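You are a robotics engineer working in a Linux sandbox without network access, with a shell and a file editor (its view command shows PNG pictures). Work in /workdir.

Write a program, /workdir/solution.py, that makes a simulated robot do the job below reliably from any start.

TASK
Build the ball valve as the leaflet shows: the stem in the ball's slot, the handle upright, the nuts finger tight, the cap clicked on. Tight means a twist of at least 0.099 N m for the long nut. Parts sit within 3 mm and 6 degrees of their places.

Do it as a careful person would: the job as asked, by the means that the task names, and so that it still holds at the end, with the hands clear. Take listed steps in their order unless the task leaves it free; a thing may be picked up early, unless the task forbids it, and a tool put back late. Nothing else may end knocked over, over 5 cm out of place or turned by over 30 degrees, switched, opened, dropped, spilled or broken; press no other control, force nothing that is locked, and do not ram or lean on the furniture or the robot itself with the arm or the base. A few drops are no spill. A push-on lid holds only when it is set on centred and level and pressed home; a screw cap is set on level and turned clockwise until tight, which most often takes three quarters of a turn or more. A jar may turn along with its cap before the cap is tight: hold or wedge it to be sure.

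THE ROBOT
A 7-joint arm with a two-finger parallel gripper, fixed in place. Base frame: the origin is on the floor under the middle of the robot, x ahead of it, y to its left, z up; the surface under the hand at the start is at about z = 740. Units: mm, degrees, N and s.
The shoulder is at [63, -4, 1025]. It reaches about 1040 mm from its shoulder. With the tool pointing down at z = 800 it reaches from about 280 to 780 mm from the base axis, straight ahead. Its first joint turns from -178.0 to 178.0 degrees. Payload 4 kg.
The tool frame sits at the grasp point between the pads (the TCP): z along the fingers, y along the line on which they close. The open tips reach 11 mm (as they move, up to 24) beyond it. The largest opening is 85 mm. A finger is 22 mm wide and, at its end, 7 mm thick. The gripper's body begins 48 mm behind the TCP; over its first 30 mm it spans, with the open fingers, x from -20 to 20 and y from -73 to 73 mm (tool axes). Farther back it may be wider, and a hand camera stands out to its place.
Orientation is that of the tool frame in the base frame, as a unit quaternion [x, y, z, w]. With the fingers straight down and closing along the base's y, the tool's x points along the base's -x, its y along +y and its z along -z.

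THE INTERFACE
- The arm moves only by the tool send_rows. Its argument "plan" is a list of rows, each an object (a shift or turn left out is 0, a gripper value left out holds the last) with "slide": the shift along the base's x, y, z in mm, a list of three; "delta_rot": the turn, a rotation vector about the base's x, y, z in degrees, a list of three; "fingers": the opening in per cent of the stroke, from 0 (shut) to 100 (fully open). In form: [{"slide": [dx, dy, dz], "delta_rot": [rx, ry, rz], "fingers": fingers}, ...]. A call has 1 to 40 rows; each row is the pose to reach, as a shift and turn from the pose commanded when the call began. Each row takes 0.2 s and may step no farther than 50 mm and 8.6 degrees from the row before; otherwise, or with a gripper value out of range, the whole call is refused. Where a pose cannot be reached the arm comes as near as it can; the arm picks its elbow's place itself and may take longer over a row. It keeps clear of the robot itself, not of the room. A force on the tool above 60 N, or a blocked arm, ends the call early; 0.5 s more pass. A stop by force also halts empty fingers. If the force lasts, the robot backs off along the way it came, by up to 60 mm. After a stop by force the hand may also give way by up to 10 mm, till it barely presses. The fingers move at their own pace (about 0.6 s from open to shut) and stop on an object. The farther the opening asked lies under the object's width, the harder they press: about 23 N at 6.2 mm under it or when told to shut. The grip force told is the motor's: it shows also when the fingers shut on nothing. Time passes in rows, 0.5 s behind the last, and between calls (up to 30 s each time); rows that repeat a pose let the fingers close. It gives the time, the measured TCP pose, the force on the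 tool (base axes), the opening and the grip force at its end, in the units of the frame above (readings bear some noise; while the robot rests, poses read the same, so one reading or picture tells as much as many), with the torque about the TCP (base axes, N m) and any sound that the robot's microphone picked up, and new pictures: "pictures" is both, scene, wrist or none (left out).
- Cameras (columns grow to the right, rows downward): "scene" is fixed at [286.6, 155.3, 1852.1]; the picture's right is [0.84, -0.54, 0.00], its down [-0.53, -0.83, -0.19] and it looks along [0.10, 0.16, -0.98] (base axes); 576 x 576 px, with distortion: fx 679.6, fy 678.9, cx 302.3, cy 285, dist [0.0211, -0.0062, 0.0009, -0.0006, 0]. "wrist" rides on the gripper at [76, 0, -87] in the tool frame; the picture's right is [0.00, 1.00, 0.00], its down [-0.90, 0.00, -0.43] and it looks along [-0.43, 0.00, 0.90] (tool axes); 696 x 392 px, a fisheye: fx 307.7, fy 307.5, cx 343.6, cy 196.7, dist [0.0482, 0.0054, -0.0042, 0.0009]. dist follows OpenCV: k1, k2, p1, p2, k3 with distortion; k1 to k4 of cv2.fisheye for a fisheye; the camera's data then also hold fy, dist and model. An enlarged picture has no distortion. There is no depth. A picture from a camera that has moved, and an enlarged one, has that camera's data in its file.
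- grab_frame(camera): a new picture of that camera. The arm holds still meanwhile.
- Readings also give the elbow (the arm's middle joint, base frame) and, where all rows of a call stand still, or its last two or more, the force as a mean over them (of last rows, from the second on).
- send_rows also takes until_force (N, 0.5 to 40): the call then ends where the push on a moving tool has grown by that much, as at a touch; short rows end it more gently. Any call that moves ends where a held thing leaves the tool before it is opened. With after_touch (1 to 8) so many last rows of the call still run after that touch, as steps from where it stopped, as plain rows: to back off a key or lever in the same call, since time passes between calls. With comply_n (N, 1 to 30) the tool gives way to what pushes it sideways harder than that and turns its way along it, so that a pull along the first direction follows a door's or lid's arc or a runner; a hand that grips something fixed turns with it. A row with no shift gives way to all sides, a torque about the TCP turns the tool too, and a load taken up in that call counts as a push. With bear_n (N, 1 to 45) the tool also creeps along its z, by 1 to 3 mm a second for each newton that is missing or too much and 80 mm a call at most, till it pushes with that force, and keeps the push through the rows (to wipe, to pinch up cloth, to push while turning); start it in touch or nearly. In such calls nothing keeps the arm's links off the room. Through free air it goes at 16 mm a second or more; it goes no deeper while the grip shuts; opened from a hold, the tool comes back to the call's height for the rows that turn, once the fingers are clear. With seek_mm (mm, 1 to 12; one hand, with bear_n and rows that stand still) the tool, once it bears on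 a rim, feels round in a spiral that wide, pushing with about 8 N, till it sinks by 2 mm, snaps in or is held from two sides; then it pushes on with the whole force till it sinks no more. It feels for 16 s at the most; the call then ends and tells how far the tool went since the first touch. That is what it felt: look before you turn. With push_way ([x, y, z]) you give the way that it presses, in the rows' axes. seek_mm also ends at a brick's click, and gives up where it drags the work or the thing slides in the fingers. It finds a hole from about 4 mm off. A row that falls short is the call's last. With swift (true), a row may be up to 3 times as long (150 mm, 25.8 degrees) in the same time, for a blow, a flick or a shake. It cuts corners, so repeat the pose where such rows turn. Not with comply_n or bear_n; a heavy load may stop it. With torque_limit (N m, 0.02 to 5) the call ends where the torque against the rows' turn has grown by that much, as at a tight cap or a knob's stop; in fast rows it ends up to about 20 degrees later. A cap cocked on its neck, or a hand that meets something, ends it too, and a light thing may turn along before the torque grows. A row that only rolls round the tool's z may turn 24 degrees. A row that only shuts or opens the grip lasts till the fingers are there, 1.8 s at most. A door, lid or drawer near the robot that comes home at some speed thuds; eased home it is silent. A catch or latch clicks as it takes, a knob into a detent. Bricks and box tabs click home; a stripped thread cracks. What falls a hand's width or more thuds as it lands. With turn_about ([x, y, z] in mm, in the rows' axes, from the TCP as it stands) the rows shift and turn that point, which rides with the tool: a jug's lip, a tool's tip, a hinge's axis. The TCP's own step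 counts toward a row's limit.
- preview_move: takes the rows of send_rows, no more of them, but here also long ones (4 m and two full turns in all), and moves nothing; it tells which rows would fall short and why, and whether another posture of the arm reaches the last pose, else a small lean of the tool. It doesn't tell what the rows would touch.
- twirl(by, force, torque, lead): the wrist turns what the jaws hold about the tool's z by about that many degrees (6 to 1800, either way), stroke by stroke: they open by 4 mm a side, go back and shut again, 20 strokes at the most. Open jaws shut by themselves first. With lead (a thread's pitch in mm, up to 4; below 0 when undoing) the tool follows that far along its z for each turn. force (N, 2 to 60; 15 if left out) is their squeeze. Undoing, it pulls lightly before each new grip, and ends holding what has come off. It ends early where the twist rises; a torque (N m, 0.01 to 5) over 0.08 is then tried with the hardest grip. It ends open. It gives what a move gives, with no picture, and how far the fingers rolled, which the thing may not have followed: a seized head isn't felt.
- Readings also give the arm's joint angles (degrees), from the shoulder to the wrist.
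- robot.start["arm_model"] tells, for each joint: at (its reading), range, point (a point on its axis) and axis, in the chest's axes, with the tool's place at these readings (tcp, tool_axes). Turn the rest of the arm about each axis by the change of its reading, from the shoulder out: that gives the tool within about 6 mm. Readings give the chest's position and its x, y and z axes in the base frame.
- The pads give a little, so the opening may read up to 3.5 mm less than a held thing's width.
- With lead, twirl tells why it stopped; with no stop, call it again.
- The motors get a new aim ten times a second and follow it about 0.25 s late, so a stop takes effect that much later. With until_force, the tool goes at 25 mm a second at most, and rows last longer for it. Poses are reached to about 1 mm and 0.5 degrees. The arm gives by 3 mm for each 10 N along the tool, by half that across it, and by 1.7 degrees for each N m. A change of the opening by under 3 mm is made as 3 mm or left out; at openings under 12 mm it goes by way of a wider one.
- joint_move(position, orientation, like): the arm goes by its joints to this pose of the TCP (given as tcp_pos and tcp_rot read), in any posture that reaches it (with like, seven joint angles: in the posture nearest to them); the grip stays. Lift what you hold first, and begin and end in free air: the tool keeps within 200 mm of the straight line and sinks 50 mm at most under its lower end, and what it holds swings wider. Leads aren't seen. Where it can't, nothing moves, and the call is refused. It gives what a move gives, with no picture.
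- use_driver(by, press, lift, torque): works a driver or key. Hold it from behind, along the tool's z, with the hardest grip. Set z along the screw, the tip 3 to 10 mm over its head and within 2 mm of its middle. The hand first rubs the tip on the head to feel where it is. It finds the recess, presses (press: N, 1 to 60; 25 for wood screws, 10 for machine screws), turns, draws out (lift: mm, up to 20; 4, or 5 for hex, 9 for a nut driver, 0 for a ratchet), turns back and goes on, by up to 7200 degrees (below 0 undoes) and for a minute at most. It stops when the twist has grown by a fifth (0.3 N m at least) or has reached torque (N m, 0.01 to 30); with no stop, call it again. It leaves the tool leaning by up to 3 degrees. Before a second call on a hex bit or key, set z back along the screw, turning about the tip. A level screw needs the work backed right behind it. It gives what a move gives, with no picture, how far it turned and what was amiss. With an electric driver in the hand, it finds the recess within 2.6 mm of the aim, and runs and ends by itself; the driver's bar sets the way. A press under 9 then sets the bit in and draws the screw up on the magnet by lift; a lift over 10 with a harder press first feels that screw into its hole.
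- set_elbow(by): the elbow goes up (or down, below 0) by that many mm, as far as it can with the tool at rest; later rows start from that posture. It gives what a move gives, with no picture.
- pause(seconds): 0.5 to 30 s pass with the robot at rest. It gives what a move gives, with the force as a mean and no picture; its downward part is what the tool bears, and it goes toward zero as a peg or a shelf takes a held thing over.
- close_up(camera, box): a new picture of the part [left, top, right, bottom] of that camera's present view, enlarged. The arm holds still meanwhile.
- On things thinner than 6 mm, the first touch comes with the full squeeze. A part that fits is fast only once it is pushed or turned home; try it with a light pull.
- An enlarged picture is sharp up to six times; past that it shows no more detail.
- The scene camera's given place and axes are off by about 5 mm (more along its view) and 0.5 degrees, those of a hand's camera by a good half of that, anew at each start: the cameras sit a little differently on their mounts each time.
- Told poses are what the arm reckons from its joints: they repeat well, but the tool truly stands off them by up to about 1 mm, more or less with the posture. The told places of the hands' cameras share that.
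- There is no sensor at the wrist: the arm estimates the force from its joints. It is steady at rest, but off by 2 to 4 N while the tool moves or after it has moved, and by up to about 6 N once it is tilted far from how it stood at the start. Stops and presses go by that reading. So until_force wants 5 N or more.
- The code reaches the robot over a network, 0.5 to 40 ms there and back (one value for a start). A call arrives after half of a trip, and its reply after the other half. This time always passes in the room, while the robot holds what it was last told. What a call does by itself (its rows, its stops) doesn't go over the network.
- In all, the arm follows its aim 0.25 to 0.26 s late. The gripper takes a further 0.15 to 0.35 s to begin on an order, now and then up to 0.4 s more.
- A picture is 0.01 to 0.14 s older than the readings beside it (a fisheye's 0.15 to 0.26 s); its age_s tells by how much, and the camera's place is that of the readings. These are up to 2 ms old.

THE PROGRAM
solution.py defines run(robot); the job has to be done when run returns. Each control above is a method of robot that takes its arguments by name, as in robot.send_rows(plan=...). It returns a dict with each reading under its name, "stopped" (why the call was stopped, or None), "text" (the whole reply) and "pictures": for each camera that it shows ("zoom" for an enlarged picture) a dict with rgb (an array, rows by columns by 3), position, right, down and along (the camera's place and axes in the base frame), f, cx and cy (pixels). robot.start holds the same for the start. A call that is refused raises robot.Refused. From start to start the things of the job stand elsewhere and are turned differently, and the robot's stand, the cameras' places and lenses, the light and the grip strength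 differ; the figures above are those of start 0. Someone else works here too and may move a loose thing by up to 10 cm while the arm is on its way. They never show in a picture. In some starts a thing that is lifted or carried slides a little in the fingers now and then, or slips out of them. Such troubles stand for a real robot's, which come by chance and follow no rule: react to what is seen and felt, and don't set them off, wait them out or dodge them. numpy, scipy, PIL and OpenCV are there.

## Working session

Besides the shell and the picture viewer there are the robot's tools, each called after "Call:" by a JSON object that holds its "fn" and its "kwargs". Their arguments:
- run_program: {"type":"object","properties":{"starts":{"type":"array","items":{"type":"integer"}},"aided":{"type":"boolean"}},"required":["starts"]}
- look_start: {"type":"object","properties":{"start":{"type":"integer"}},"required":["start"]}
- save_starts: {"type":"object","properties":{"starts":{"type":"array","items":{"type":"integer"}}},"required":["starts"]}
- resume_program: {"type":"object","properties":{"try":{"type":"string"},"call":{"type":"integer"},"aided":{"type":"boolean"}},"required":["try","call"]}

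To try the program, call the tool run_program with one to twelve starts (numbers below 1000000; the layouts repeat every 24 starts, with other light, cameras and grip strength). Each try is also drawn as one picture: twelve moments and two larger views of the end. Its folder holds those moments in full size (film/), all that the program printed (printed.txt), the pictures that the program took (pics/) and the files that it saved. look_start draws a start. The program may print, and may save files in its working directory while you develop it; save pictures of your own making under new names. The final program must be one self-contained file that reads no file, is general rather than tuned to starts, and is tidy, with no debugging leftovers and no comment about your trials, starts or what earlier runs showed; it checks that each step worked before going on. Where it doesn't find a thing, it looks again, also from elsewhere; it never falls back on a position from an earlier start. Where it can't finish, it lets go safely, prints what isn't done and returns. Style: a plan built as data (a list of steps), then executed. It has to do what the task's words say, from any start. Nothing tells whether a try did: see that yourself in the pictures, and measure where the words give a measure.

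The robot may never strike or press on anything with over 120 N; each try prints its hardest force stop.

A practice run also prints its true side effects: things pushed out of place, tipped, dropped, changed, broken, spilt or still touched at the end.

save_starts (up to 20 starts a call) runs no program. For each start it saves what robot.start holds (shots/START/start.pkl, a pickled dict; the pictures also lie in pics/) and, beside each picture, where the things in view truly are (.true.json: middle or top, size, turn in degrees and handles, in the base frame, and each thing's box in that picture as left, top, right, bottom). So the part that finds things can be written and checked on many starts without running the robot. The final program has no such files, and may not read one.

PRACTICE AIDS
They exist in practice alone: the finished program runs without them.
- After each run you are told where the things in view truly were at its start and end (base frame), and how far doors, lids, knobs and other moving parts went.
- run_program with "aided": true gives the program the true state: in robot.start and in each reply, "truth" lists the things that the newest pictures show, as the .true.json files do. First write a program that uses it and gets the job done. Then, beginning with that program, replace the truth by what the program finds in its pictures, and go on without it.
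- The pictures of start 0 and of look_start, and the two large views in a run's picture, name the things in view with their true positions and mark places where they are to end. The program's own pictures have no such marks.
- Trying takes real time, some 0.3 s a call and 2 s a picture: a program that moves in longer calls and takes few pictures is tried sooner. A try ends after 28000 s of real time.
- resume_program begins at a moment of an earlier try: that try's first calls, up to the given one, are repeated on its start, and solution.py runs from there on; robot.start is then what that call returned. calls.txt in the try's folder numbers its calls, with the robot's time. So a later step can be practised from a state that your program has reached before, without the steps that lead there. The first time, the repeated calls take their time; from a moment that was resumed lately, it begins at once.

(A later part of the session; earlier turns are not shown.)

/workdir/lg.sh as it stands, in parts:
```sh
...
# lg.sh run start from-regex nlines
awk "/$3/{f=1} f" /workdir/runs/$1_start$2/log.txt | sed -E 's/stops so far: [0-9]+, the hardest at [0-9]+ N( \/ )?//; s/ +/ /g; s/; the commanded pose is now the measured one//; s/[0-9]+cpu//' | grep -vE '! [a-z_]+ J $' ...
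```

Call:
{"fn": "run_program", "kwargs": {"starts": [24,25,26,27,28,29,30,31,32,33,34,35], "aided": true}}

```text
start 24: the program ran to its end; ended at 535 s after 261 calls; force stops 0; side effects: none; picture: runs/049_start24/film.png
truly, at the start (base frame, mm): body seal middle [358.0, 597.0, 755.0], turned -47.0 degrees; body seal middle [299.0, 658.0, 755.0], turned -47.0 degrees; ball seat middle [316.0, 405.0, 746.0], turned 109.0 degrees; ball seat middle [294.0, 495.0, 745.0], turned -65.0 degrees; slotted ball middle [218.0, 387.0, 756.0], turned -95.0 degrees; centre body middle [361.0, 214.0, 763.0], turned -112.0 degrees; upper valve end middle [99.0, 509.0, 755.0], turned -144.0 degrees; stud washer middle [601.0, 357.0, 747.0], turned -44.0 degrees; stud washer middle [629.0, 332.0, 755.0], turned -45.0 degrees; stud washer middle [650.0, 255.0, 747.0], turned -40.0 degrees; stud washer middle [616.0, 289.0, 747.0], turned -15.0 degrees; valve stem middle [472.0, 250.0, 752.0], turned -45.0 degrees; gland ring middle [512.0, 216.0, 757.0], turned -45.0 degrees; wing handle middle [549.0, 180.0, 781.0], turned -45.0 degrees; long nut middle [778.0, 226.0, 746.0], turned -43.0 degrees; long nut middle [536.0, 469.0, 746.0], turned 174.0 degrees
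truly, at the end (base frame, mm): body seal middle [443.0, 475.0, 772.0], turned -133.0 degrees; body seal middle [299.0, 658.0, 755.0], turned -47.0 degrees; ball seat middle [316.0, 405.0, 746.0], turned 109.0 degrees; ball seat middle [294.0, 495.0, 745.0], turned -65.0 degrees; slotted ball middle [218.0, 387.0, 756.0], turned -95.0 degrees; centre body middle [361.0, 214.0, 763.0], turned -112.0 degrees; upper valve end middle [99.0, 509.0, 755.0], turned -144.0 degrees; stud washer middle [601.0, 357.0, 747.0], turned -44.0 degrees; stud washer middle [629.0, 332.0, 755.0], turned -45.0 degrees; stud washer middle [650.0, 255.0, 747.0], turned -40.0 degrees; stud washer middle [616.0, 289.0, 747.0], turned -15.0 degrees; valve stem middle [472.0, 250.0, 752.0], turned -45.0 degrees; gland ring middle [512.0, 216.0, 757.0], turned -45.0 degrees; wing handle middle [549.0, 180.0, 781.0], turned -45.0 degrees; long nut middle [778.0, 226.0, 746.0], turned -43.0 degrees; long nut middle [536.0, 469.0, 746.0], turned 174.0 degrees
lower seal: the seal slipped out of the fingers
lower seal: the fingers met something beside the seal
lower seal: the fingers met something beside the seal
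lower seal: the fingers met something beside the seal
lower seal: the fingers met something beside the seal
lower seal: the fingers met something beside the seal
lower seal: the fingers met something beside the seal
lower seal: the fingers met something beside the seal
lower seal: the fingers met something beside the seal
lower seal: the fingers met something beside the seal
lower seal: the fingers did not get hold of the seal

start 25: the program ran to its end; ended at 1833 s after 844 calls; force stops 0; side effects: bv seal on the floor; picture: runs/049_start25/film.png
truly, at the start (base frame, mm): body seal middle [353.0, 531.0, 755.0], turned -45.0 degrees; body seal middle [298.0, 586.0, 755.0], turned -45.0 degrees; ball seat middle [473.0, 496.0, 746.0], turned -6.0 degrees; ball seat middle [290.0, 462.0, 745.0], turned -38.0 degrees; slotted ball middle [167.0, 597.0, 756.0], turned 83.0 degrees; centre body middle [366.0, 239.0, 763.0], turned 57.0 degrees; upper valve end middle [161.0, 399.0, 755.0], turned 5.0 degrees; stud washer middle [558.0, 262.0, 747.0], turned -47.0 degrees; stud washer middle [623.0, 233.0, 747.0], turned -49.0 degrees; stud washer middle [665.0, 226.0, 755.0], turned -45.0 degrees; stud washer middle [700.0, 191.0, 755.0], turned -45.0 degrees; valve stem middle [482.0, 166.0, 752.0], turned -41.0 degrees; gland ring middle [512.0, 146.0, 757.0], turned -45.0 degrees; wing handle middle [549.0, 109.0, 781.0], turned -45.0 degrees; long nut middle [360.0, 452.0, 746.0], turned -101.0 degrees; long nut middle [558.0, -5.0, 746.0], turned 154.0 degrees
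truly, at the end (base frame, mm): body seal middle [435.0, 365.0, 779.0], turned 171.0 degrees; ball seat middle [435.0, 364.0, 786.0], turned -41.0 degrees; ball seat middle [435.0, 365.0, 820.0], turned -44.0 degrees; slotted ball middle [436.0, 365.0, 803.0], turned -46.0 degrees; centre body middle [432.0, 362.0, 804.0], turned -45.0 degrees; upper valve end middle [161.0, 399.0, 755.0], turned 5.0 degrees; stud washer middle [558.0, 262.0, 747.0], turned -47.0 degrees; stud washer middle [623.0, 233.0, 747.0], turned -49.0 degrees; stud washer middle [665.0, 226.0, 755.0], turned -45.0 degrees; stud washer middle [700.0, 191.0, 755.0], turned -45.0 degrees; valve stem middle [403.0, 333.0, 802.0], turned -45.0 degrees; gland ring middle [512.0, 146.0, 757.0], turned -45.0 degrees; wing handle middle [549.0, 109.0, 781.0], turned -45.0 degrees; long nut middle [360.0, 452.0, 746.0], turned -101.0 degrees; long nut middle [558.0, -5.0, 746.0], turned 154.0 degrees; long nut middle [399.0, 93.0, 746.0], turned 68.0 degrees
lower seal: the seal slipped out of the fingers
lower seal: the seal slipped out of the fingers
lower seal: the seal slipped out of the fingers
lower seal: the seal cannot be gripped where it lies
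lower seal: the seal cannot be gripped where it lies
centre body: the body slipped out of the fingers
centre body: the body slipped out of the fingers
upper seal: no seal was found
upper seal: no seal was found
upper seal: no seal was found
upper seal: no seal was found
upper seal: no seal was found
upper seal: no seal was found
upper seal: no seal was found
upper seal: no seal was found
upper seal: no seal was found
upper seal: no seal was found
upper seal: no seal was found

start 26: the program ran to its end; ended at 740 s after 318 calls; force stops 0; side effects: none; picture: runs/049_start26/film.png
truly, at the start (base frame, mm): body seal middle [317.0, 566.0, 755.0], turned -45.0 degrees; body seal middle [262.0, 622.0, 755.0], turned -45.0 degrees; ball seat middle [221.0, 342.0, 746.0], turned -57.0 degrees; ball seat middle [224.0, 555.0, 745.0], turned -70.0 degrees; slotted ball middle [166.0, 673.0, 756.0], turned 64.0 degrees; centre body middle [261.0, 458.0, 763.0], turned -125.0 degrees; upper valve end middle [95.0, 456.0, 755.0], turned -83.0 degrees; stud washer middle [559.0, 332.0, 755.0], turned -45.0 degrees; stud washer middle [535.0, 298.0, 747.0], turned -56.0 degrees; stud washer middle [633.0, 243.0, 747.0], turned -46.0 degrees; stud washer middle [602.0, 286.0, 747.0], turned -57.0 degrees; valve stem middle [436.0, 214.0, 752.0], turned -45.0 degrees; gland ring middle [477.0, 181.0, 757.0], turned -45.0 degrees; wing handle middle [513.0, 144.0, 781.0], turned -45.0 degrees; long nut middle [428.0, 527.0, 746.0], turned 164.0 degrees; long nut middle [401.0, 233.0, 750.0], turned 141.0 degrees
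truly, at the end (base frame, mm): body seal middle [411.0, 443.0, 771.0], turned -54.0 degrees; body seal middle [262.0, 622.0, 755.0], turned -45.0 degrees; ball seat middle [221.0, 342.0, 746.0], turned -57.0 degrees; ball seat middle [224.0, 555.0, 745.0], turned -70.0 degrees; slotted ball middle [166.0, 673.0, 756.0], turned 64.0 degrees; centre body middle [261.0, 458.0, 763.0], turned -125.0 degrees; upper valve end middle [95.0, 456.0, 755.0], turned -83.0 degrees; stud washer middle [559.0, 332.0, 755.0], turned -45.0 degrees; stud washer middle [535.0, 298.0, 747.0], turned -56.0 degrees; stud washer middle [633.0, 243.0, 747.0], turned -46.0 degrees; stud washer middle [602.0, 286.0, 747.0], turned -57.0 degrees; valve stem middle [436.0, 214.0, 752.0], turned -45.0 degrees; gland ring middle [477.0, 181.0, 757.0], turned -45.0 degrees; wing handle middle [513.0, 144.0, 781.0], turned -45.0 degrees; long nut middle [428.0, 527.0, 746.0], turned 164.0 degrees; long nut middle [401.0, 233.0, 750.0], turned 141.0 degrees
lower seal: the seal slipped out of the fingers
lower seal: the seal cannot be gripped where it lies
lower seal: the seal cannot be gripped where it lies
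lower seal: the seal cannot be gripped where it lies
lower seal: the seal cannot be gripped where it lies
lower seal: the seal cannot be gripped where it lies
lower seal: the seal cannot be gripped where it lies
lower seal: the seal cannot be gripped where it lies
lower seal: the seal cannot be gripped where it lies
lower seal: the seal cannot be gripped where it lies
lower seal: the seal cannot be gripped where it lies

start 27: the program ran to its end; ended at 1802 s after 943 calls; force stops 0; side effects: bv seal on the floor; picture: runs/049_start27/film.png
truly, at the start (base frame, mm): body seal middle [318.0, 700.0, 755.0], turned -42.0 degrees; body seal middle [261.0, 763.0, 755.0], turned -42.0 degrees; ball seat middle [505.0, 587.0, 746.0], turned -146.0 degrees; ball seat middle [201.0, 627.0, 745.0], turned -33.0 degrees; slotted ball middle [143.0, 583.0, 756.0], turned -128.0 degrees; centre body middle [237.0, 458.0, 763.0], turned -81.0 degrees; upper valve end middle [88.0, 704.0, 755.0], turned -15.0 degrees; stud washer middle [559.0, 474.0, 755.0], turned -45.0 degrees; stud washer middle [600.0, 370.0, 747.0], turned -46.0 degrees; stud washer middle [612.0, 411.0, 747.0], turned -34.0 degrees; stud washer middle [651.0, 378.0, 747.0], turned -39.0 degrees; valve stem middle [436.0, 356.0, 752.0], turned -45.0 degrees; gland ring middle [477.0, 323.0, 757.0], turned -45.0 degrees; wing handle middle [513.0, 286.0, 781.0], turned -45.0 degrees; long nut middle [538.0, 356.0, 746.0], turned -174.0 degrees; long nut middle [642.0, 206.0, 746.0], turned 133.0 degrees
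truly, at the end (base frame, mm): body seal middle [400.0, 541.0, 779.0], turned 42.0 degrees; ball seat middle [400.0, 541.0, 786.0], turned -111.0 degrees; ball seat middle [399.0, 541.0, 820.0], turned -39.0 degrees; slotted ball middle [399.0, 541.0, 803.0], turned -46.0 degrees; centre body middle [396.0, 538.0, 804.0], turned -46.0 degrees; upper valve end middle [88.0, 704.0, 755.0], turned -15.0 degrees; stud washer middle [559.0, 474.0, 755.0], turned -45.0 degrees; stud washer middle [600.0, 370.0, 747.0], turned -46.0 degrees; stud washer middle [612.0, 411.0, 747.0], turned -34.0 degrees; stud washer middle [651.0, 378.0, 747.0], turned -39.0 degrees; valve stem middle [366.0, 509.0, 802.0], turned -46.0 degrees; gland ring middle [477.0, 323.0, 757.0], turned -45.0 degrees; wing handle middle [513.0, 286.0, 781.0], turned -45.0 degrees; long nut middle [538.0, 356.0, 746.0], turned -174.0 degrees; long nut middle [642.0, 206.0, 746.0], turned 133.0 degrees; long nut middle [461.0, 642.0, 746.0], turned -91.0 degrees
lower seal: the seal slipped out of the fingers
lower seal: the fingers did not get hold of the seal
lower seal: the seal slipped out of the fingers
lower seal: the fingers did not get hold of the seal
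lower seal: the fingers did not get hold of the seal
lower seal: the seal slipped out of the fingers
centre body: the body does not sit right
stem: the stem slipped out of the fingers
upper seal: the seal slipped out of the fingers
upper seal: no seal was found
upper seal: no seal was found
upper seal: no seal was found
upper seal: no seal was found
upper seal: no seal was found
upper seal: no seal was found
upper seal: no seal was found
upper seal: no seal was found
upper seal: no seal was found
upper seal: no seal was found

start 28: the program ran to its end; ended at 975 s after 537 calls; force stops 0; side effects: bv ball on the floor; picture: runs/049_start28/film.png
truly, at the start (base frame, mm): body seal middle [248.0, 639.0, 755.0], turned -49.0 degrees; body seal middle [191.0, 692.0, 755.0], turned -45.0 degrees; ball seat middle [221.0, 300.0, 746.0], turned -59.0 degrees; ball seat middle [193.0, 568.0, 745.0], turned -73.0 degrees; slotted ball middle [251.0, 409.0, 756.0], turned 147.0 degrees; centre body middle [348.0, 588.0, 763.0], turned 28.0 degrees; upper valve end middle [132.0, 464.0, 755.0], turned -89.0 degrees; stud washer middle [466.0, 368.0, 747.0], turned -26.0 degrees; stud washer middle [502.0, 332.0, 747.0], turned -53.0 degrees; stud washer middle [559.0, 332.0, 755.0], turned -45.0 degrees; stud washer middle [595.0, 296.0, 755.0], turned -48.0 degrees; valve stem middle [366.0, 285.0, 752.0], turned -45.0 degrees; gland ring middle [406.0, 252.0, 757.0], turned -45.0 degrees; wing handle middle [443.0, 215.0, 781.0], turned -45.0 degrees; long nut middle [668.0, 256.0, 746.0], turned 31.0 degrees; long nut middle [542.0, 289.0, 752.0], turned 160.0 degrees
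truly, at the end (base frame, mm): 
lower seal: the seal slipped out of the fingers
lower seal: the seal slipped out of the fingers
lower seal: the fingers did not get hold of the seal
ball, slot to the front: the ball slipped out of the fingers
ball, slot to the front: no ball was found
ball, slot to the front: the ball cannot be gripped where it lies
ball, slot to the front: the fingers did not get hold of the ball
ball, slot to the front: the ball cannot be gripped where it lies
ball, slot to the front: the ball cannot be gripped where it lies
ball, slot to the front: the ball cannot be gripped where it lies
ball, slot to the front: the fingers did not get hold of the ball
ball, slot to the front: the ball cannot be gripped where it lies
ball, slot to the front: the ball cannot be gripped where it lies
ball, slot to the front: the fingers did not get hold of the ball

start 29: the program ran to its end; ended at 615 s after 288 calls; force stops 0; side effects: none; picture: runs/049_start29/film.png
truly, at the start (base frame, mm): body seal middle [286.0, 666.0, 755.0], turned -47.0 degrees; body seal middle [227.0, 728.0, 755.0], turned -45.0 degrees; ball seat middle [324.0, 722.0, 746.0], turned -54.0 degrees; ball seat middle [173.0, 634.0, 745.0], turned -38.0 degrees; slotted ball middle [375.0, 616.0, 756.0], turned -140.0 degrees; centre body middle [217.0, 553.0, 763.0], turned -151.0 degrees; upper valve end middle [48.0, 620.0, 755.0], turned 89.0 degrees; stud washer middle [497.0, 418.0, 747.0], turned -50.0 degrees; stud washer middle [554.0, 379.0, 747.0], turned -42.0 degrees; stud washer middle [581.0, 335.0, 747.0], turned -39.0 degrees; stud washer middle [629.0, 332.0, 755.0], turned -45.0 degrees; valve stem middle [401.0, 320.0, 752.0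], turned -45.0 degrees; gland ring middle [441.0, 287.0, 757.0], turned -45.0 degrees; wing handle middle [478.0, 250.0, 781.0], turned -45.0 degrees; long nut middle [370.0, 350.0, 746.0], turned 180.0 degrees; long nut middle [654.0, 264.0, 746.0], turned -20.0 degrees
truly, at the end (base frame, mm): body seal middle [186.0, 434.0, 741.0], turned -137.0 degrees; body seal middle [323.0, 494.0, 772.0], turned -33.0 degrees; ball seat middle [324.0, 722.0, 746.0], turned -54.0 degrees; ball seat middle [173.0, 634.0, 745.0], turned -38.0 degrees; slotted ball middle [375.0, 616.0, 756.0], turned -140.0 degrees; centre body middle [217.0, 553.0, 763.0], turned -151.0 degrees; upper valve end middle [48.0, 620.0, 755.0], turned 89.0 degrees; stud washer middle [497.0, 418.0, 747.0], turned -50.0 degrees; stud washer middle [554.0, 379.0, 747.0], turned -42.0 degrees; stud washer middle [581.0, 335.0, 747.0], turned -39.0 degrees; stud washer middle [629.0, 332.0, 755.0], turned -45.0 degrees; valve stem middle [401.0, 320.0, 752.0], turned -45.0 degrees; gland ring middle [441.0, 287.0, 757.0], turned -45.0 degrees; wing handle middle [478.0, 250.0, 781.0], turned -45.0 degrees; long nut middle [370.0, 350.0, 746.0], turned 180.0 degrees; long nut middle [654.0, 264.0, 746.0], turned -20.0 degrees
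lower seal: the seal slipped out of the fingers
lower seal: the seal slipped out of the fingers
lower seal: the seal cannot be gripped where it lies
lower seal: the seal cannot be gripped where it lies
lower seal: the seal cannot be gripped where it lies
lower seal: the seal cannot be gripped where it lies
lower seal: the seal cannot be gripped where it lies
lower seal: the seal cannot be gripped where it lies
lower seal: the seal cannot be gripped where it lies
lower seal: the seal cannot be gripped where it lies
lower seal: the seal cannot be gripped where it lies

start 30: the program ran to its end; ended at 872 s after 346 calls; force stops 0; side effects: none; picture: runs/049_start30/film.png
truly, at the start (base frame, mm): body seal middle [579.0, 117.0, 755.0], turned -91.0 degrees; body seal middle [575.0, 204.0, 755.0], turned -90.0 degrees; ball seat middle [344.0, 134.0, 746.0], turned -22.0 degrees; ball seat middle [497.0, 202.0, 745.0], turned -64.0 degrees; slotted ball middle [446.0, 78.0, 756.0], turned 110.0 degrees; centre body middle [329.0, -107.0, 763.0], turned -70.0 degrees; upper valve end middle [344.0, 288.0, 755.0], turned -5.0 degrees; stud washer middle [580.0, -210.0, 755.0], turned -90.0 degrees; stud washer middle [558.0, -274.0, 747.0], turned -94.0 degrees; stud washer middle [562.0, -310.0, 753.0], turned -94.0 degrees; stud washer middle [580.0, -360.0, 755.0], turned -90.0 degrees; valve stem middle [410.0, -207.0, 752.0], turned -90.0 degrees; gland ring middle [415.0, -259.0, 757.0], turned -90.0 degrees; wing handle middle [415.0, -311.0, 781.0], turned -90.0 degrees; long nut middle [636.0, -86.0, 746.0], turned -38.0 degrees; long nut middle [473.0, -185.0, 746.0], turned 0.0 degrees
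truly, at the end (base frame, mm): body seal middle [555.0, -28.0, 771.0], turned -93.0 degrees; body seal middle [575.0, 204.0, 755.0], turned -90.0 degrees; ball seat middle [344.0, 134.0, 746.0], turned -22.0 degrees; ball seat middle [497.0, 202.0, 745.0], turned -64.0 degrees; slotted ball middle [446.0, 78.0, 756.0], turned 110.0 degrees; centre body middle [329.0, -107.0, 763.0], turned -70.0 degrees; upper valve end middle [344.0, 288.0, 755.0], turned -5.0 degrees; stud washer middle [580.0, -210.0, 755.0], turned -90.0 degrees; stud washer middle [558.0, -274.0, 747.0], turned -94.0 degrees; stud washer middle [562.0, -310.0, 753.0], turned -94.0 degrees; stud washer middle [580.0, -360.0, 755.0], turned -90.0 degrees; valve stem middle [410.0, -207.0, 752.0], turned -90.0 degrees; gland ring middle [415.0, -259.0, 757.0], turned -90.0 degrees; wing handle middle [415.0, -311.0, 781.0], turned -90.0 degrees; long nut middle [636.0, -86.0, 746.0], turned -38.0 degrees; long nut middle [473.0, -185.0, 746.0], turned 0.0 degrees
lower seal: the seal slipped out of the fingers
lower seal: the seal cannot be gripped where it lies
lower seal: the seal cannot be gripped where it lies
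lower seal: the seal cannot be gripped where it lies
lower seal: the seal cannot be gripped where it lies
lower seal: the seal cannot be gripped where it lies
lower seal: the seal cannot be gripped where it lies
lower seal: the seal cannot be gripped where it lies
lower seal: the seal cannot be gripped where it lies
lower seal: the seal cannot be gripped where it lies
lower seal: the seal cannot be gripped where it lies

start 31: the program ran to its end; ended at 982 s after 435 calls; force stops 0; side effects: bv seal on the floor; picture: runs/049_start31/film.png
truly, at the start (base frame, mm): body seal middle [317.0, 566.0, 755.0], turned -45.0 degrees; body seal middle [262.0, 622.0, 755.0], turned -45.0 degrees; ball seat middle [266.0, 338.0, 746.0], turned 101.0 degrees; ball seat middle [225.0, 409.0, 745.0], turned -46.0 degrees; slotted ball middle [290.0, 491.0, 756.0], turned -86.0 degrees; centre body middle [353.0, 250.0, 763.0], turned -115.0 degrees; upper valve end middle [97.0, 509.0, 755.0], turned 125.0 degrees; stud washer middle [559.0, 332.0, 755.0], turned -45.0 degrees; stud washer middle [567.0, 286.0, 747.0], turned -42.0 degrees; stud washer middle [530.0, 295.0, 747.0], turned -50.0 degrees; stud washer middle [665.0, 226.0, 755.0], turned -45.0 degrees; valve stem middle [450.0, 202.0, 752.0], turned -45.0 degrees; gland ring middle [477.0, 181.0, 757.0], turned -45.0 degrees; wing handle middle [513.0, 144.0, 781.0], turned -45.0 degrees; long nut middle [367.0, 132.0, 746.0], turned -137.0 degrees; long nut middle [589.0, 54.0, 746.0], turned 90.0 degrees
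truly, at the end (base frame, mm): body seal middle [96.0, 543.0, 758.0], turned 83.0 degrees; ball seat middle [266.0, 338.0, 746.0], turned 101.0 degrees; ball seat middle [225.0, 409.0, 745.0], turned -46.0 degrees; slotted ball middle [290.0, 491.0, 756.0], turned -86.0 degrees; centre body middle [353.0, 250.0, 763.0], turned -115.0 degrees; upper valve end middle [97.0, 509.0, 755.0], turned 125.0 degrees; stud washer middle [559.0, 332.0, 755.0], turned -45.0 degrees; stud washer middle [567.0, 286.0, 747.0], turned -42.0 degrees; stud washer middle [530.0, 295.0, 747.0], turned -50.0 degrees; stud washer middle [665.0, 226.0, 755.0], turned -45.0 degrees; valve stem middle [450.0, 202.0, 752.0], turned -45.0 degrees; gland ring middle [477.0, 181.0, 757.0], turned -45.0 degrees; wing handle middle [513.0, 144.0, 781.0], turned -45.0 degrees; long nut middle [367.0, 132.0, 746.0], turned -137.0 degrees; long nut middle [589.0, 54.0, 746.0], turned 90.0 degrees; long nut middle [463.0, 479.0, 746.0], turned -136.0 degrees
lower seal: the seal slipped out of the fingers
lower seal: the seal slipped out of the fingers
lower seal: no seal was found
lower seal: no seal was found
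lower seal: no seal was found
lower seal: no seal was found
lower seal: no seal was found
lower seal: no seal was found
lower seal: no seal was found
lower seal: no seal was found
lower seal: no seal was found

start 32: the program ran to its end; ended at 1317 s after 772 calls; force stops 0; side effects: none; picture: runs/049_start32/film.png
truly, at the start (base frame, mm): body seal middle [256.0, 636.0, 755.0], turned -47.0 degrees; body seal middle [191.0, 692.0, 755.0], turned -45.0 degrees; ball seat middle [390.0, 560.0, 746.0], turned 21.0 degrees; ball seat middle [123.0, 652.0, 745.0], turned -43.0 degrees; slotted ball middle [119.0, 453.0, 756.0], turned -68.0 degrees; centre body middle [2.0, 703.0, 763.0], turned 64.0 degrees; upper valve end middle [103.0, 808.0, 755.0], turned 142.0 degrees; stud washer middle [470.0, 368.0, 747.0], turned -53.0 degrees; stud washer middle [523.0, 368.0, 755.0], turned -45.0 degrees; stud washer middle [551.0, 303.0, 747.0], turned -40.0 degrees; stud washer middle [594.0, 297.0, 755.0], turned -45.0 degrees; valve stem middle [366.0, 285.0, 752.0], turned -45.0 degrees; gland ring middle [406.0, 252.0, 757.0], turned -45.0 degrees; wing handle middle [443.0, 215.0, 781.0], turned -45.0 degrees; long nut middle [260.0, 374.0, 746.0], turned 5.0 degrees; long nut middle [253.0, 281.0, 746.0], turned 31.0 degrees
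truly, at the end (base frame, mm): body seal middle [329.0, 471.0, 779.0], turned -61.0 degrees; ball seat middle [329.0, 471.0, 820.0], turned -20.0 degrees; centre body middle [326.0, 468.0, 804.0], turned -45.0 degrees; upper valve end middle [329.0, 471.0, 836.0], turned -45.0 degrees; stud washer middle [470.0, 368.0, 747.0], turned -53.0 degrees; stud washer middle [523.0, 368.0, 755.0], turned -45.0 degrees; stud washer middle [551.0, 303.0, 747.0], turned -40.0 degrees; stud washer middle [594.0, 297.0, 755.0], turned -45.0 degrees; valve stem middle [297.0, 439.0, 802.0], turned -45.0 degrees; gland ring middle [406.0, 252.0, 757.0], turned -45.0 degrees; wing handle middle [443.0, 215.0, 781.0], turned -45.0 degrees; long nut middle [260.0, 374.0, 746.0], turned 5.0 degrees; long nut middle [253.0, 281.0, 746.0], turned 31.0 degrees; long nut middle [393.0, 184.0, 746.0], turned -111.0 degrees; long nut middle [640.0, 232.0, 746.0], turned -159.0 degrees; stem cap middle [479.0, 196.0, 754.0], turned -33.0 degrees
lower seal: the seal slipped out of the fingers
lower seal: the seal slipped out of the fingers
ball, slot to the front: the ball slipped out of the fingers
ball, slot to the front: the ball has been moved
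ball, slot to the front: the ball has been moved
ball, slot to the front: the ball cannot be gripped where it lies
stem: the fingers did not get hold of the stem
upper seal: the seal slipped out of the fingers
upper seal: the seal slipped out of the fingers
The valve is built.

start 33: the program ran to its end; ended at 882 s after 516 calls; force stops 0; side effects: none; picture: runs/049_start33/film.png
truly, at the start (base frame, mm): body seal middle [575.0, 276.0, 755.0], turned -90.0 degrees; body seal middle [575.0, 354.0, 755.0], turned -90.0 degrees; ball seat middle [597.0, 202.0, 746.0], turned -117.0 degrees; ball seat middle [504.0, 286.0, 745.0], turned -90.0 degrees; slotted ball middle [309.0, 409.0, 756.0], turned -97.0 degrees; centre body middle [411.0, 500.0, 763.0], turned 129.0 degrees; upper valve end middle [385.0, 310.0, 755.0], turned 34.0 degrees; stud washer middle [536.0, -118.0, 747.0], turned -98.0 degrees; stud washer middle [570.0, -92.0, 747.0], turned -90.0 degrees; stud washer middle [535.0, -158.0, 747.0], turned -95.0 degrees; stud washer middle [568.0, -210.0, 755.0], turned -90.0 degrees; valve stem middle [410.0, -57.0, 752.0], turned -90.0 degrees; gland ring middle [415.0, -109.0, 757.0], turned -90.0 degrees; wing handle middle [415.0, -161.0, 781.0], turned -90.0 degrees; long nut middle [665.0, -108.0, 746.0], turned -169.0 degrees; long nut middle [426.0, 159.0, 746.0], turned -117.0 degrees
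truly, at the end (base frame, mm): body seal middle [515.0, 100.0, 779.0], turned -121.0 degrees; ball seat middle [516.0, 100.0, 820.0], turned -90.0 degrees; centre body middle [511.0, 100.0, 804.0], turned -90.0 degrees; upper valve end middle [515.0, 100.0, 836.0], turned 0.0 degrees; stud washer middle [536.0, -118.0, 747.0], turned -98.0 degrees; stud washer middle [570.0, -92.0, 747.0], turned -90.0 degrees; stud washer middle [535.0, -158.0, 747.0], turned -95.0 degrees; stud washer middle [568.0, -210.0, 755.0], turned -90.0 degrees; valve stem middle [471.0, 100.0, 802.0], turned -90.0 degrees; gland ring middle [415.0, -109.0, 757.0], turned -90.0 degrees; wing handle middle [415.0, -161.0, 781.0], turned -90.0 degrees; long nut middle [665.0, -108.0, 746.0], turned -169.0 degrees; long nut middle [426.0, 159.0, 746.0], turned -117.0 degrees; long nut middle [593.0, 20.0, 746.0], turned 104.0 degrees; long nut middle [389.0, 8.0, 746.0], turned -174.0 degrees; stem cap middle [411.0, -206.0, 754.0], turned -101.0 degrees
lower seal: the seal slipped out of the fingers
lower seal: the seal slipped out of the fingers
upper seal: the seal slipped out of the fingers
upper seal: the seal slipped out of the fingers
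upper end: the end slipped out of the fingers
The valve is built.

start 34: the program ran to its end; ended at 1750 s after 777 calls; force stops 0; side effects: none; picture: runs/049_start34/film.png
truly, at the start (base frame, mm): body seal middle [353.0, 602.0, 755.0], turned -45.0 degrees; body seal middle [294.0, 655.0, 755.0], turned -46.0 degrees; ball seat middle [231.0, 707.0, 746.0], turned -53.0 degrees; ball seat middle [227.0, 560.0, 745.0], turned -57.0 degrees; slotted ball middle [275.0, 364.0, 756.0], turned -72.0 degrees; centre body middle [294.0, 491.0, 763.0], turned -127.0 degrees; upper valve end middle [88.0, 606.0, 755.0], turned -51.0 degrees; stud washer middle [578.0, 319.0, 747.0], turned -30.0 degrees; stud washer middle [617.0, 296.0, 747.0], turned -47.0 degrees; stud washer middle [656.0, 251.0, 747.0], turned -65.0 degrees; stud washer middle [700.0, 262.0, 755.0], turned -45.0 degrees; valve stem middle [472.0, 250.0, 752.0], turned -45.0 degrees; gland ring middle [512.0, 216.0, 757.0], turned -45.0 degrees; wing handle middle [549.0, 180.0, 781.0], turned -45.0 degrees; long nut middle [440.0, 123.0, 746.0], turned -100.0 degrees; long nut middle [331.0, 320.0, 746.0], turned 62.0 degrees
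truly, at the end (base frame, mm): body seal middle [435.0, 436.0, 780.0], turned -178.0 degrees; body seal middle [597.0, 483.0, 764.0], turned 112.0 degrees; ball seat middle [435.0, 435.0, 786.0], turned -45.0 degrees; ball seat middle [436.0, 435.0, 820.0], turned -53.0 degrees; slotted ball middle [436.0, 436.0, 803.0], turned -45.0 degrees; centre body middle [431.0, 432.0, 804.0], turned -45.0 degrees; upper valve end middle [88.0, 606.0, 755.0], turned -51.0 degrees; stud washer middle [578.0, 319.0, 747.0], turned -30.0 degrees; stud washer middle [617.0, 296.0, 747.0], turned -47.0 degrees; stud washer middle [656.0, 251.0, 747.0], turned -65.0 degrees; stud washer middle [700.0, 262.0, 755.0], turned -45.0 degrees; valve stem middle [402.0, 403.0, 802.0], turned -45.0 degrees; gland ring middle [512.0, 216.0, 757.0], turned -45.0 degrees; wing handle middle [549.0, 180.0, 781.0], turned -45.0 degrees; long nut middle [440.0, 123.0, 746.0], turned -100.0 degrees; long nut middle [331.0, 320.0, 746.0], turned 62.0 degrees
lower seal: the seal slipped out of the fingers
lower seal: the seal slipped out of the fingers
centre body: the body slipped out of the fingers
centre body: the body cannot be gripped where it lies
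upper seal: no seal was found
upper seal: no seal was found
upper seal: no seal was found
upper seal: no seal was found
upper seal: no seal was found
upper seal: no seal was found
upper seal: no seal was found
upper seal: no seal was found
upper seal: no seal was found
upper seal: no seal was found
upper seal: no seal was found

start 35: the program ran to its end; ended at 1009 s after 603 calls; force stops 0; side effects: none; picture: runs/049_start35/film.png
truly, at the start (base frame, mm): body seal middle [360.0, 607.0, 755.0], turned -43.0 degrees; body seal middle [299.0, 670.0, 755.0], turned -47.0 degrees; ball seat middle [282.0, 498.0, 746.0], turned 105.0 degrees; ball seat middle [222.0, 564.0, 745.0], turned -9.0 degrees; slotted ball middle [35.0, 563.0, 756.0], turned 173.0 degrees; centre body middle [356.0, 283.0, 763.0], turned -69.0 degrees; upper valve end middle [127.0, 494.0, 755.0], turned 3.0 degrees; stud washer middle [600.0, 354.0, 747.0], turned -56.0 degrees; stud washer middle [617.0, 278.0, 747.0], turned -50.0 degrees; stud washer middle [631.0, 333.0, 755.0], turned -40.0 degrees; stud washer middle [688.0, 270.0, 747.0], turned -35.0 degrees; valve stem middle [472.0, 250.0, 752.0], turned -45.0 degrees; gland ring middle [512.0, 216.0, 757.0], turned -45.0 degrees; wing handle middle [549.0, 180.0, 781.0], turned -45.0 degrees; long nut middle [312.0, 430.0, 746.0], turned -145.0 degrees; long nut middle [507.0, 166.0, 752.0], turned -117.0 degrees
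truly, at the end (base frame, mm): body seal middle [434.0, 435.0, 779.0], turned 3.0 degrees; ball seat middle [435.0, 436.0, 820.0], turned -1.0 degrees; centre body middle [432.0, 432.0, 804.0], turned -45.0 degrees; upper valve end middle [435.0, 435.0, 836.0], turned -45.0 degrees; stud washer middle [600.0, 354.0, 747.0], turned -56.0 degrees; stud washer middle [617.0, 278.0, 747.0], turned -50.0 degrees; stud washer middle [631.0, 333.0, 755.0], turned -40.0 degrees; stud washer middle [688.0, 270.0, 747.0], turned -35.0 degrees; valve stem middle [404.0, 404.0, 802.0], turned -45.0 degrees; gland ring middle [512.0, 216.0, 757.0], turned -45.0 degrees; wing handle middle [549.0, 180.0, 781.0], turned -45.0 degrees; long nut middle [312.0, 430.0, 746.0], turned -145.0 degrees; long nut middle [507.0, 166.0, 752.0], turned -117.0 degrees; long nut middle [712.0, 340.0, 746.0], turned 16.0 degrees; long nut middle [468.0, 586.0, 746.0], turned 114.0 degrees; stem cap middle [582.0, 144.0, 754.0], turned -54.0 degrees
lower seal: the seal slipped out of the fingers
lower seal: row 1 steps farther than a row can; nothing moved
lower seal: the seal slipped out of the fingers
stem: the stem slipped out of the fingers
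upper seal: the seal slipped out of the fingers
upper seal: the seal slipped out of the fingers
upper end: the end slipped out of the fingers
The valve is built.
```

```bash
cd /workdir; for s in 24 25 26 27 28 29 30 31 32 33 34 35; do echo == $s; grep -E "FUZZ| measure seal|slant|LOST seal|plan_aside w[57]|plan_shove \(" runs/049_start$s/log.txt | sed -E 's/ +/ /g; s/fits \[[^]]*\]//; s/true-est.*tilt/tilt/; s/yaw [-0-9]+ [0-9]+cpu//; s/ roll [-0-9]+//g; s/[0-9]+cpu//; s/^\[([0-9]+) [0-9]+s\]/\1/; s/\[ /[/' | awk '{k=$2 $3 int(substr($5,2)/4) int($6/4)} k!=p{print} {p=k}' | grep -vE " 15\.[0-9] |tilt (0|180) +s|LOST" | cut -c1-105 | head -11; done
```

```text
== 24
56 FUZZ drop seal 13 of 17 [-30.4 11.1 123.8]
63 measure seal 0.46 [-28.4 35. 26.5 -19.1 -38. -49. ]  tilt 43  s004
70 plan_aside w5.5 s2 o10.5 pick yaw -96 tilt 40 -> [-250. -75. 15.9] yaw -135 tilt 7 
83 measure seal 0.82 [-28.2 34.1 30.3 -18.9 -40.3 -52.3]  tilt 43  s009
83 plan_aside w5.5 s5 o10.5 pick yaw -88 tilt 50 -> [-250. -75. 17.4] yaw -135 tilt 21 
95 measure seal 0.77 [-28.3 34.3 30.9 -19. -40.5 -52.2]  tilt 43  s012
95 plan_aside w5.5 s2 o10.5 pick yaw 84 tilt -40 -> [-250. -75. 15.8] yaw -135 tilt -7 
108 measure seal 0.78 [-28.4 34.3 30.8 -18.3 -40.9 -53.6]  tilt 43  s015
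108 plan_aside w5.5 s5 o10.5 pick yaw 91 tilt -50 -> [-250. -75. 17.2] yaw -105 tilt -21 
144 measure seal 0.81 [-28.3 34.4 30.8 -18.3 -40.9 -53.6]  tilt 43  s018
151 plan_aside w5.5 s5 o10.5 pick yaw -88 tilt 50 -> [-250. -75. 17.4] yaw -135 tilt 21 
== 25
72 FUZZ drop seal 18 of 22 [-15.4 3.5 127.9]
139 FUZZ drop seal 12 of 16 [-36.4 12.6 126. ]
153 measure seal 0.79 [-42.5 26.3 29.6 -10.4 -38.4 -19.4]  tilt 39  s017
221 plan_aside w5.5 s5 o15.5 pick yaw -92 tilt 40 -> [-100. -125. 8.4] yaw -165 tilt 2 
233 slant 15 [-56.8 1. 80.7] 5.6 35.8 s025
423 plan_aside w59.6 s4 o69.6 pick yaw -49 tilt 0 -> [50. -125. 24.9] yaw -75 tilt -55 
== 26
57 FUZZ drop seal 12 of 16 [-38.9 14.7 127.1]
64 measure seal 0.81 [-22.4 39.3 31.4 -27.4 -38.2 -56.9]  tilt 44  s004
70 plan_shove (array([-17.3, 48.1, 79.6]), 10, 0.0, array([-104., 60., -0.])) 
88 measure seal 0.82 [-22.4 39.1 31.1 -26.5 -38.9 -61.1]  tilt 44  s010
88 plan_shove (array([-17.4, 47.9, 79.6]), 10, 0.0, array([-104., 60., -0.])) 
106 measure seal 0.8 [-22.3 39.1 31.2 -25.9 -39.6 -63.4]  tilt 44  s014
106 plan_shove (array([-17.3, 47.9, 79.7]), 10, 0.0, array([-104., 60., -0.])) 
124 measure seal 0.82 [-22.3 39.2 31.3 -26.6 -38.8 -60.4]  tilt 44  s018
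124 plan_shove (array([-17.2, 48. , 79.8]), 10, 0.0, array([-104., 60., -0.])) 
160 measure seal 0.85 [-22.3 38.8 30.7 -26.7 -38.6 -60.6]  tilt 44  s020
160 plan_shove (array([-17.3, 47.7, 79.1]), 10, 0.0, array([-104., 60., -0.])) 
== 27
45 plan_aside w7 s1.35 o17 pick yaw -15 tilt 10 -> [50. -125. 1.4] yaw -45 tilt 10 
62 plan_aside w7 s7 o17 pick yaw -95 tilt -30 -> [50. -125. 11.4] yaw -45 tilt -30 
78 plan_aside w7 s7 o14 pick yaw 74 tilt 30 -> [50. -125. 11.4] yaw 165 tilt 30 
110 FUZZ drop seal 12 of 16 [10.9 -26.5 123.7]
117 measure seal 0.42 [36.2 -27.5 27.5 52.5 -26.8 145.4]  tilt 45  s013
124 measure seal 0.76 [35.5 -27.4 31.2 54.4 -21.4 135.1]  tilt 45  s015
124 plan_aside w5.5 s5 o15.5 pick yaw -85 tilt -30 -> [50. -125. 15.6] yaw -45 tilt 6 
170 measure seal 0.79 [39.8 -29.5 29.4 49.4 -11.9 136. ]  tilt 39  s020
170 plan_aside w5.5 s5 o15.5 pick yaw -101 tilt -50 -> [50. -125. 8.] yaw -45 tilt -13 
187 measure seal 0.77 [41.6 -28.8 29.5 50.8 -15.5 147.3]  tilt 39  s023
187 plan_aside w5.5 s5 o15.5 pick yaw 89 tilt 40 -> [50. -125. 10.1] yaw -45 tilt 5 
== 28
55 FUZZ drop seal 14 of 18 [-50.9 17.8 124. ]
74 plan_aside w7 s1.35 o17 pick yaw -126 tilt 0 -> [-250. -100. 6.7] yaw -135 tilt 15 
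106 FUZZ drop seal 18 of 22 [-23.8 5.9 123.7]
120 plan_aside w5.5 s5 o15.5 pick yaw -103 tilt 0 -> [-250. -200. 17.6] yaw -135 tilt 30 
136 plan_aside w7 s1.35 o17 pick yaw -175 tilt 0 -> [-250. -200. 4.3] yaw -165 tilt 6 
180 measure seal 0.79 [-249.1 -200.7 1.3 -0. -0. -135.3]  tilt 172  s022
283 FUZZ drop ball 18 of 22 [-3.9 -46.1 137.3]
== 29
55 FUZZ drop seal 12 of 16 [-23.6 8.8 124.3]
69 measure seal 0.75 [130.7 20.1 7.7 -2.6 -6.9 43.5]  tilt 173  s006
75 plan_aside w7 s1.35 o17 pick yaw 84 tilt 10 -> [-175. -175. 1.4] yaw 105 tilt 10 
107 FUZZ drop seal 17 of 21 [-30.4 -29.6 123.8]
114 measure seal 0.65 [-20.5 -37.5 32.8 26.4 -43.6 67.6]  tilt 48  s014
224 measure seal 0.79 [130.7 19.9 7.1 8.3 -3.7 -133.8]  tilt 173  s034
224 plan_aside w7 s1.35 o17 pick yaw -94 tilt 0 -> [-75. -175. 6.5] yaw 135 tilt -7 
269 measure seal 0.78 [-20.7 -37.4 32.5 29.1 -41.3 60.7]  tilt 48  s037
== 30
59 FUZZ drop seal 12 of 16 [-48.5 17.6 124.1]
66 measure seal 0.39 [-21.5 38.7 25.7 -27.5 -41.2 -69. ]  tilt 44  s004
82 plan_shove (array([-16.5, 48.5, 79.7]), 10, 0.0, array([-104., 60., 0.])) 
100 measure seal 0.72 [-21.9 39.6 31.4 -25.6 -39.1 -65.3]  tilt 44  s013
100 plan_shove (array([-16.7, 48.4, 79.7]), 10, 0.0, array([-104., 60., 0.])) 
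118 measure seal 0.8 [-22. 39.5 31.5 -26. -38.9 -64. ]  tilt 44  s017
118 plan_shove (array([-16.8, 48.3, 79.8]), 10, 0.0, array([-104., 60., 0.])) 
136 measure seal 0.78 [-21.8 39.4 31.2 -26.1 -38.7 -64.5]  tilt 44  s021
136 plan_shove (array([-16.7, 48.2, 79.4]), 10, 0.0, array([-104., 60., 0.])) 
173 measure seal 0.78 [-21.9 39.5 31.4 -25.1 -39.7 -66.4]  tilt 44  s023
173 plan_shove (array([-16.7, 48.3, 79.7]), 10, 0.0, array([-104., 60., 0.])) 
== 31
57 FUZZ drop seal 12 of 16 [-50.6 17.3 124.1]
123 FUZZ drop seal 18 of 22 [-28.3 6.5 124.3]
== 32
56 FUZZ drop seal 15 of 19 [-16.3 0.1 123.7]
63 measure seal 0.88 [0.5 10.3 43.6 -8.2 3.6 44. ]  tilt 9  s004
69 plan_aside w5.5 s2 o12.5 pick yaw 94 tilt 0 -> [-150. -50. 5.7] yaw -165 tilt -1 
82 slant 15 [1.6 -16. 95.6] 6.8 27.7 s008
103 FUZZ drop seal 15 of 19 [-42.9 10.4 124.8]
266 FUZZ drop ball 13 of 17 [-50.2 -21.9 137.8]
525 FUZZ drop seal 12 of 16 [-18.9 1.3 124.3]
538 measure seal 0.79 [-29.1 20.5 65.9 -18.8 -66.9 -21.5]  tilt 111  s099
545 plan_aside w5.5 s2 o15.5 pick yaw -35 tilt -10 -> [-150. -50. 27.8] yaw -15 tilt -29 
558 slant 75 [-64.5 31.3 140.6] 3.2 28.7 s103
582 FUZZ drop seal 11 of 15 [-59.3 -10.2 122.8]
== 33
56 FUZZ drop seal 11 of 15 [-44.6 14.9 124.4]
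63 measure seal 0.81 [-42. 32.5 31.1 -31.6 -7. 87.2]  tilt 29  s004
70 plan_aside w5.5 s5 o12.5 pick yaw -91 tilt 20 -> [-300. -50. 13.9] yaw -90 tilt -5 
82 slant 15 [-44.1 58.1 71.4] 6.8 32.0 s008
109 FUZZ drop seal 17 of 21 [-37.3 6.7 124.8]
346 FUZZ drop seal 19 of 23 [-49.9 -9.5 123.8]
376 FUZZ drop seal 13 of 17 [-19.9 30.1 123.6]
383 measure seal 0.8 [-25.1 30.8 64.5 -26.4 -59.8 -48.3]  tilt 117  s068
390 plan_aside w5.5 s5 o12.5 pick yaw -171 tilt 20 -> [-300. -50. 15.2] yaw 120 tilt -30 
403 slant 30 [-32.4 85.8 120.4] 6.0 33.3 s072
414 measure seal 0.75 [-302.5 -56.6 1.3 -0.1 -0. 90.7]  tilt 153  s074
== 34
56 FUZZ drop seal 14 of 18 [-18.5 6.6 123.7]
63 measure seal 0.84 [11.3 4. 54.2 4.5 -27.7 34.1]  tilt 152  s004
69 plan_aside w7 s1.35 o12 pick yaw 117 tilt 0 -> [-175. -175. 6.4] yaw -165 tilt 28 
100 FUZZ drop seal 16 of 20 [-25.5 5.3 123.6]
325 FUZZ drop body 14 of 18 [-19. -7.6 142.5]
344 plan_shove (array([-74.5, 20.5, 66.7]), 40, 12.000000000000002, array([60., -104., 0.])) 
363 plan_aside w59.6 s6 o69.6 pick yaw 143 tilt -10 -> [-100. -125. 23.7] yaw -165 tilt 30 
== 35
56 FUZZ drop seal 12 of 16 [-48.8 18.9 124. ]
63 measure seal 0.78 [-36.6 31.9 29.8 -13.6 -38.5 -41.2]  tilt 40  s004
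69 plan_aside w5.5 s5 o12.5 pick yaw 92 tilt -20 -> [-75. -175. 14.3] yaw -165 tilt 12 
81 slant 30 [-47.7 7.4 86.4] 5.6 21.0 s008
108 FUZZ drop seal 21 of 25 [-265.3 73.3 31.6]
326 FUZZ drop stem 11 of 15 [34.9 -86.1 92. ]
402 measure seal 0.72 [-269.9 69.7 13. -9.3 -5.6 46.6]  tilt 11  s064
402 plan_aside w7 s1.35 o17 pick yaw 86 tilt 0 -> [-175. -50. 4.2] yaw 75 tilt 9 
433 FUZZ drop seal 13 of 17 [-39.4 -11. 123.2]
442 measure seal 0.77 [-29.9 -21.2 66.2 18.3 -64.7 33. ]  tilt 66  s070
449 plan_aside w5.5 s5 o10.5 pick yaw -86 tilt 10 -> [-25. -150. 16.1] yaw -75 tilt -40 
```

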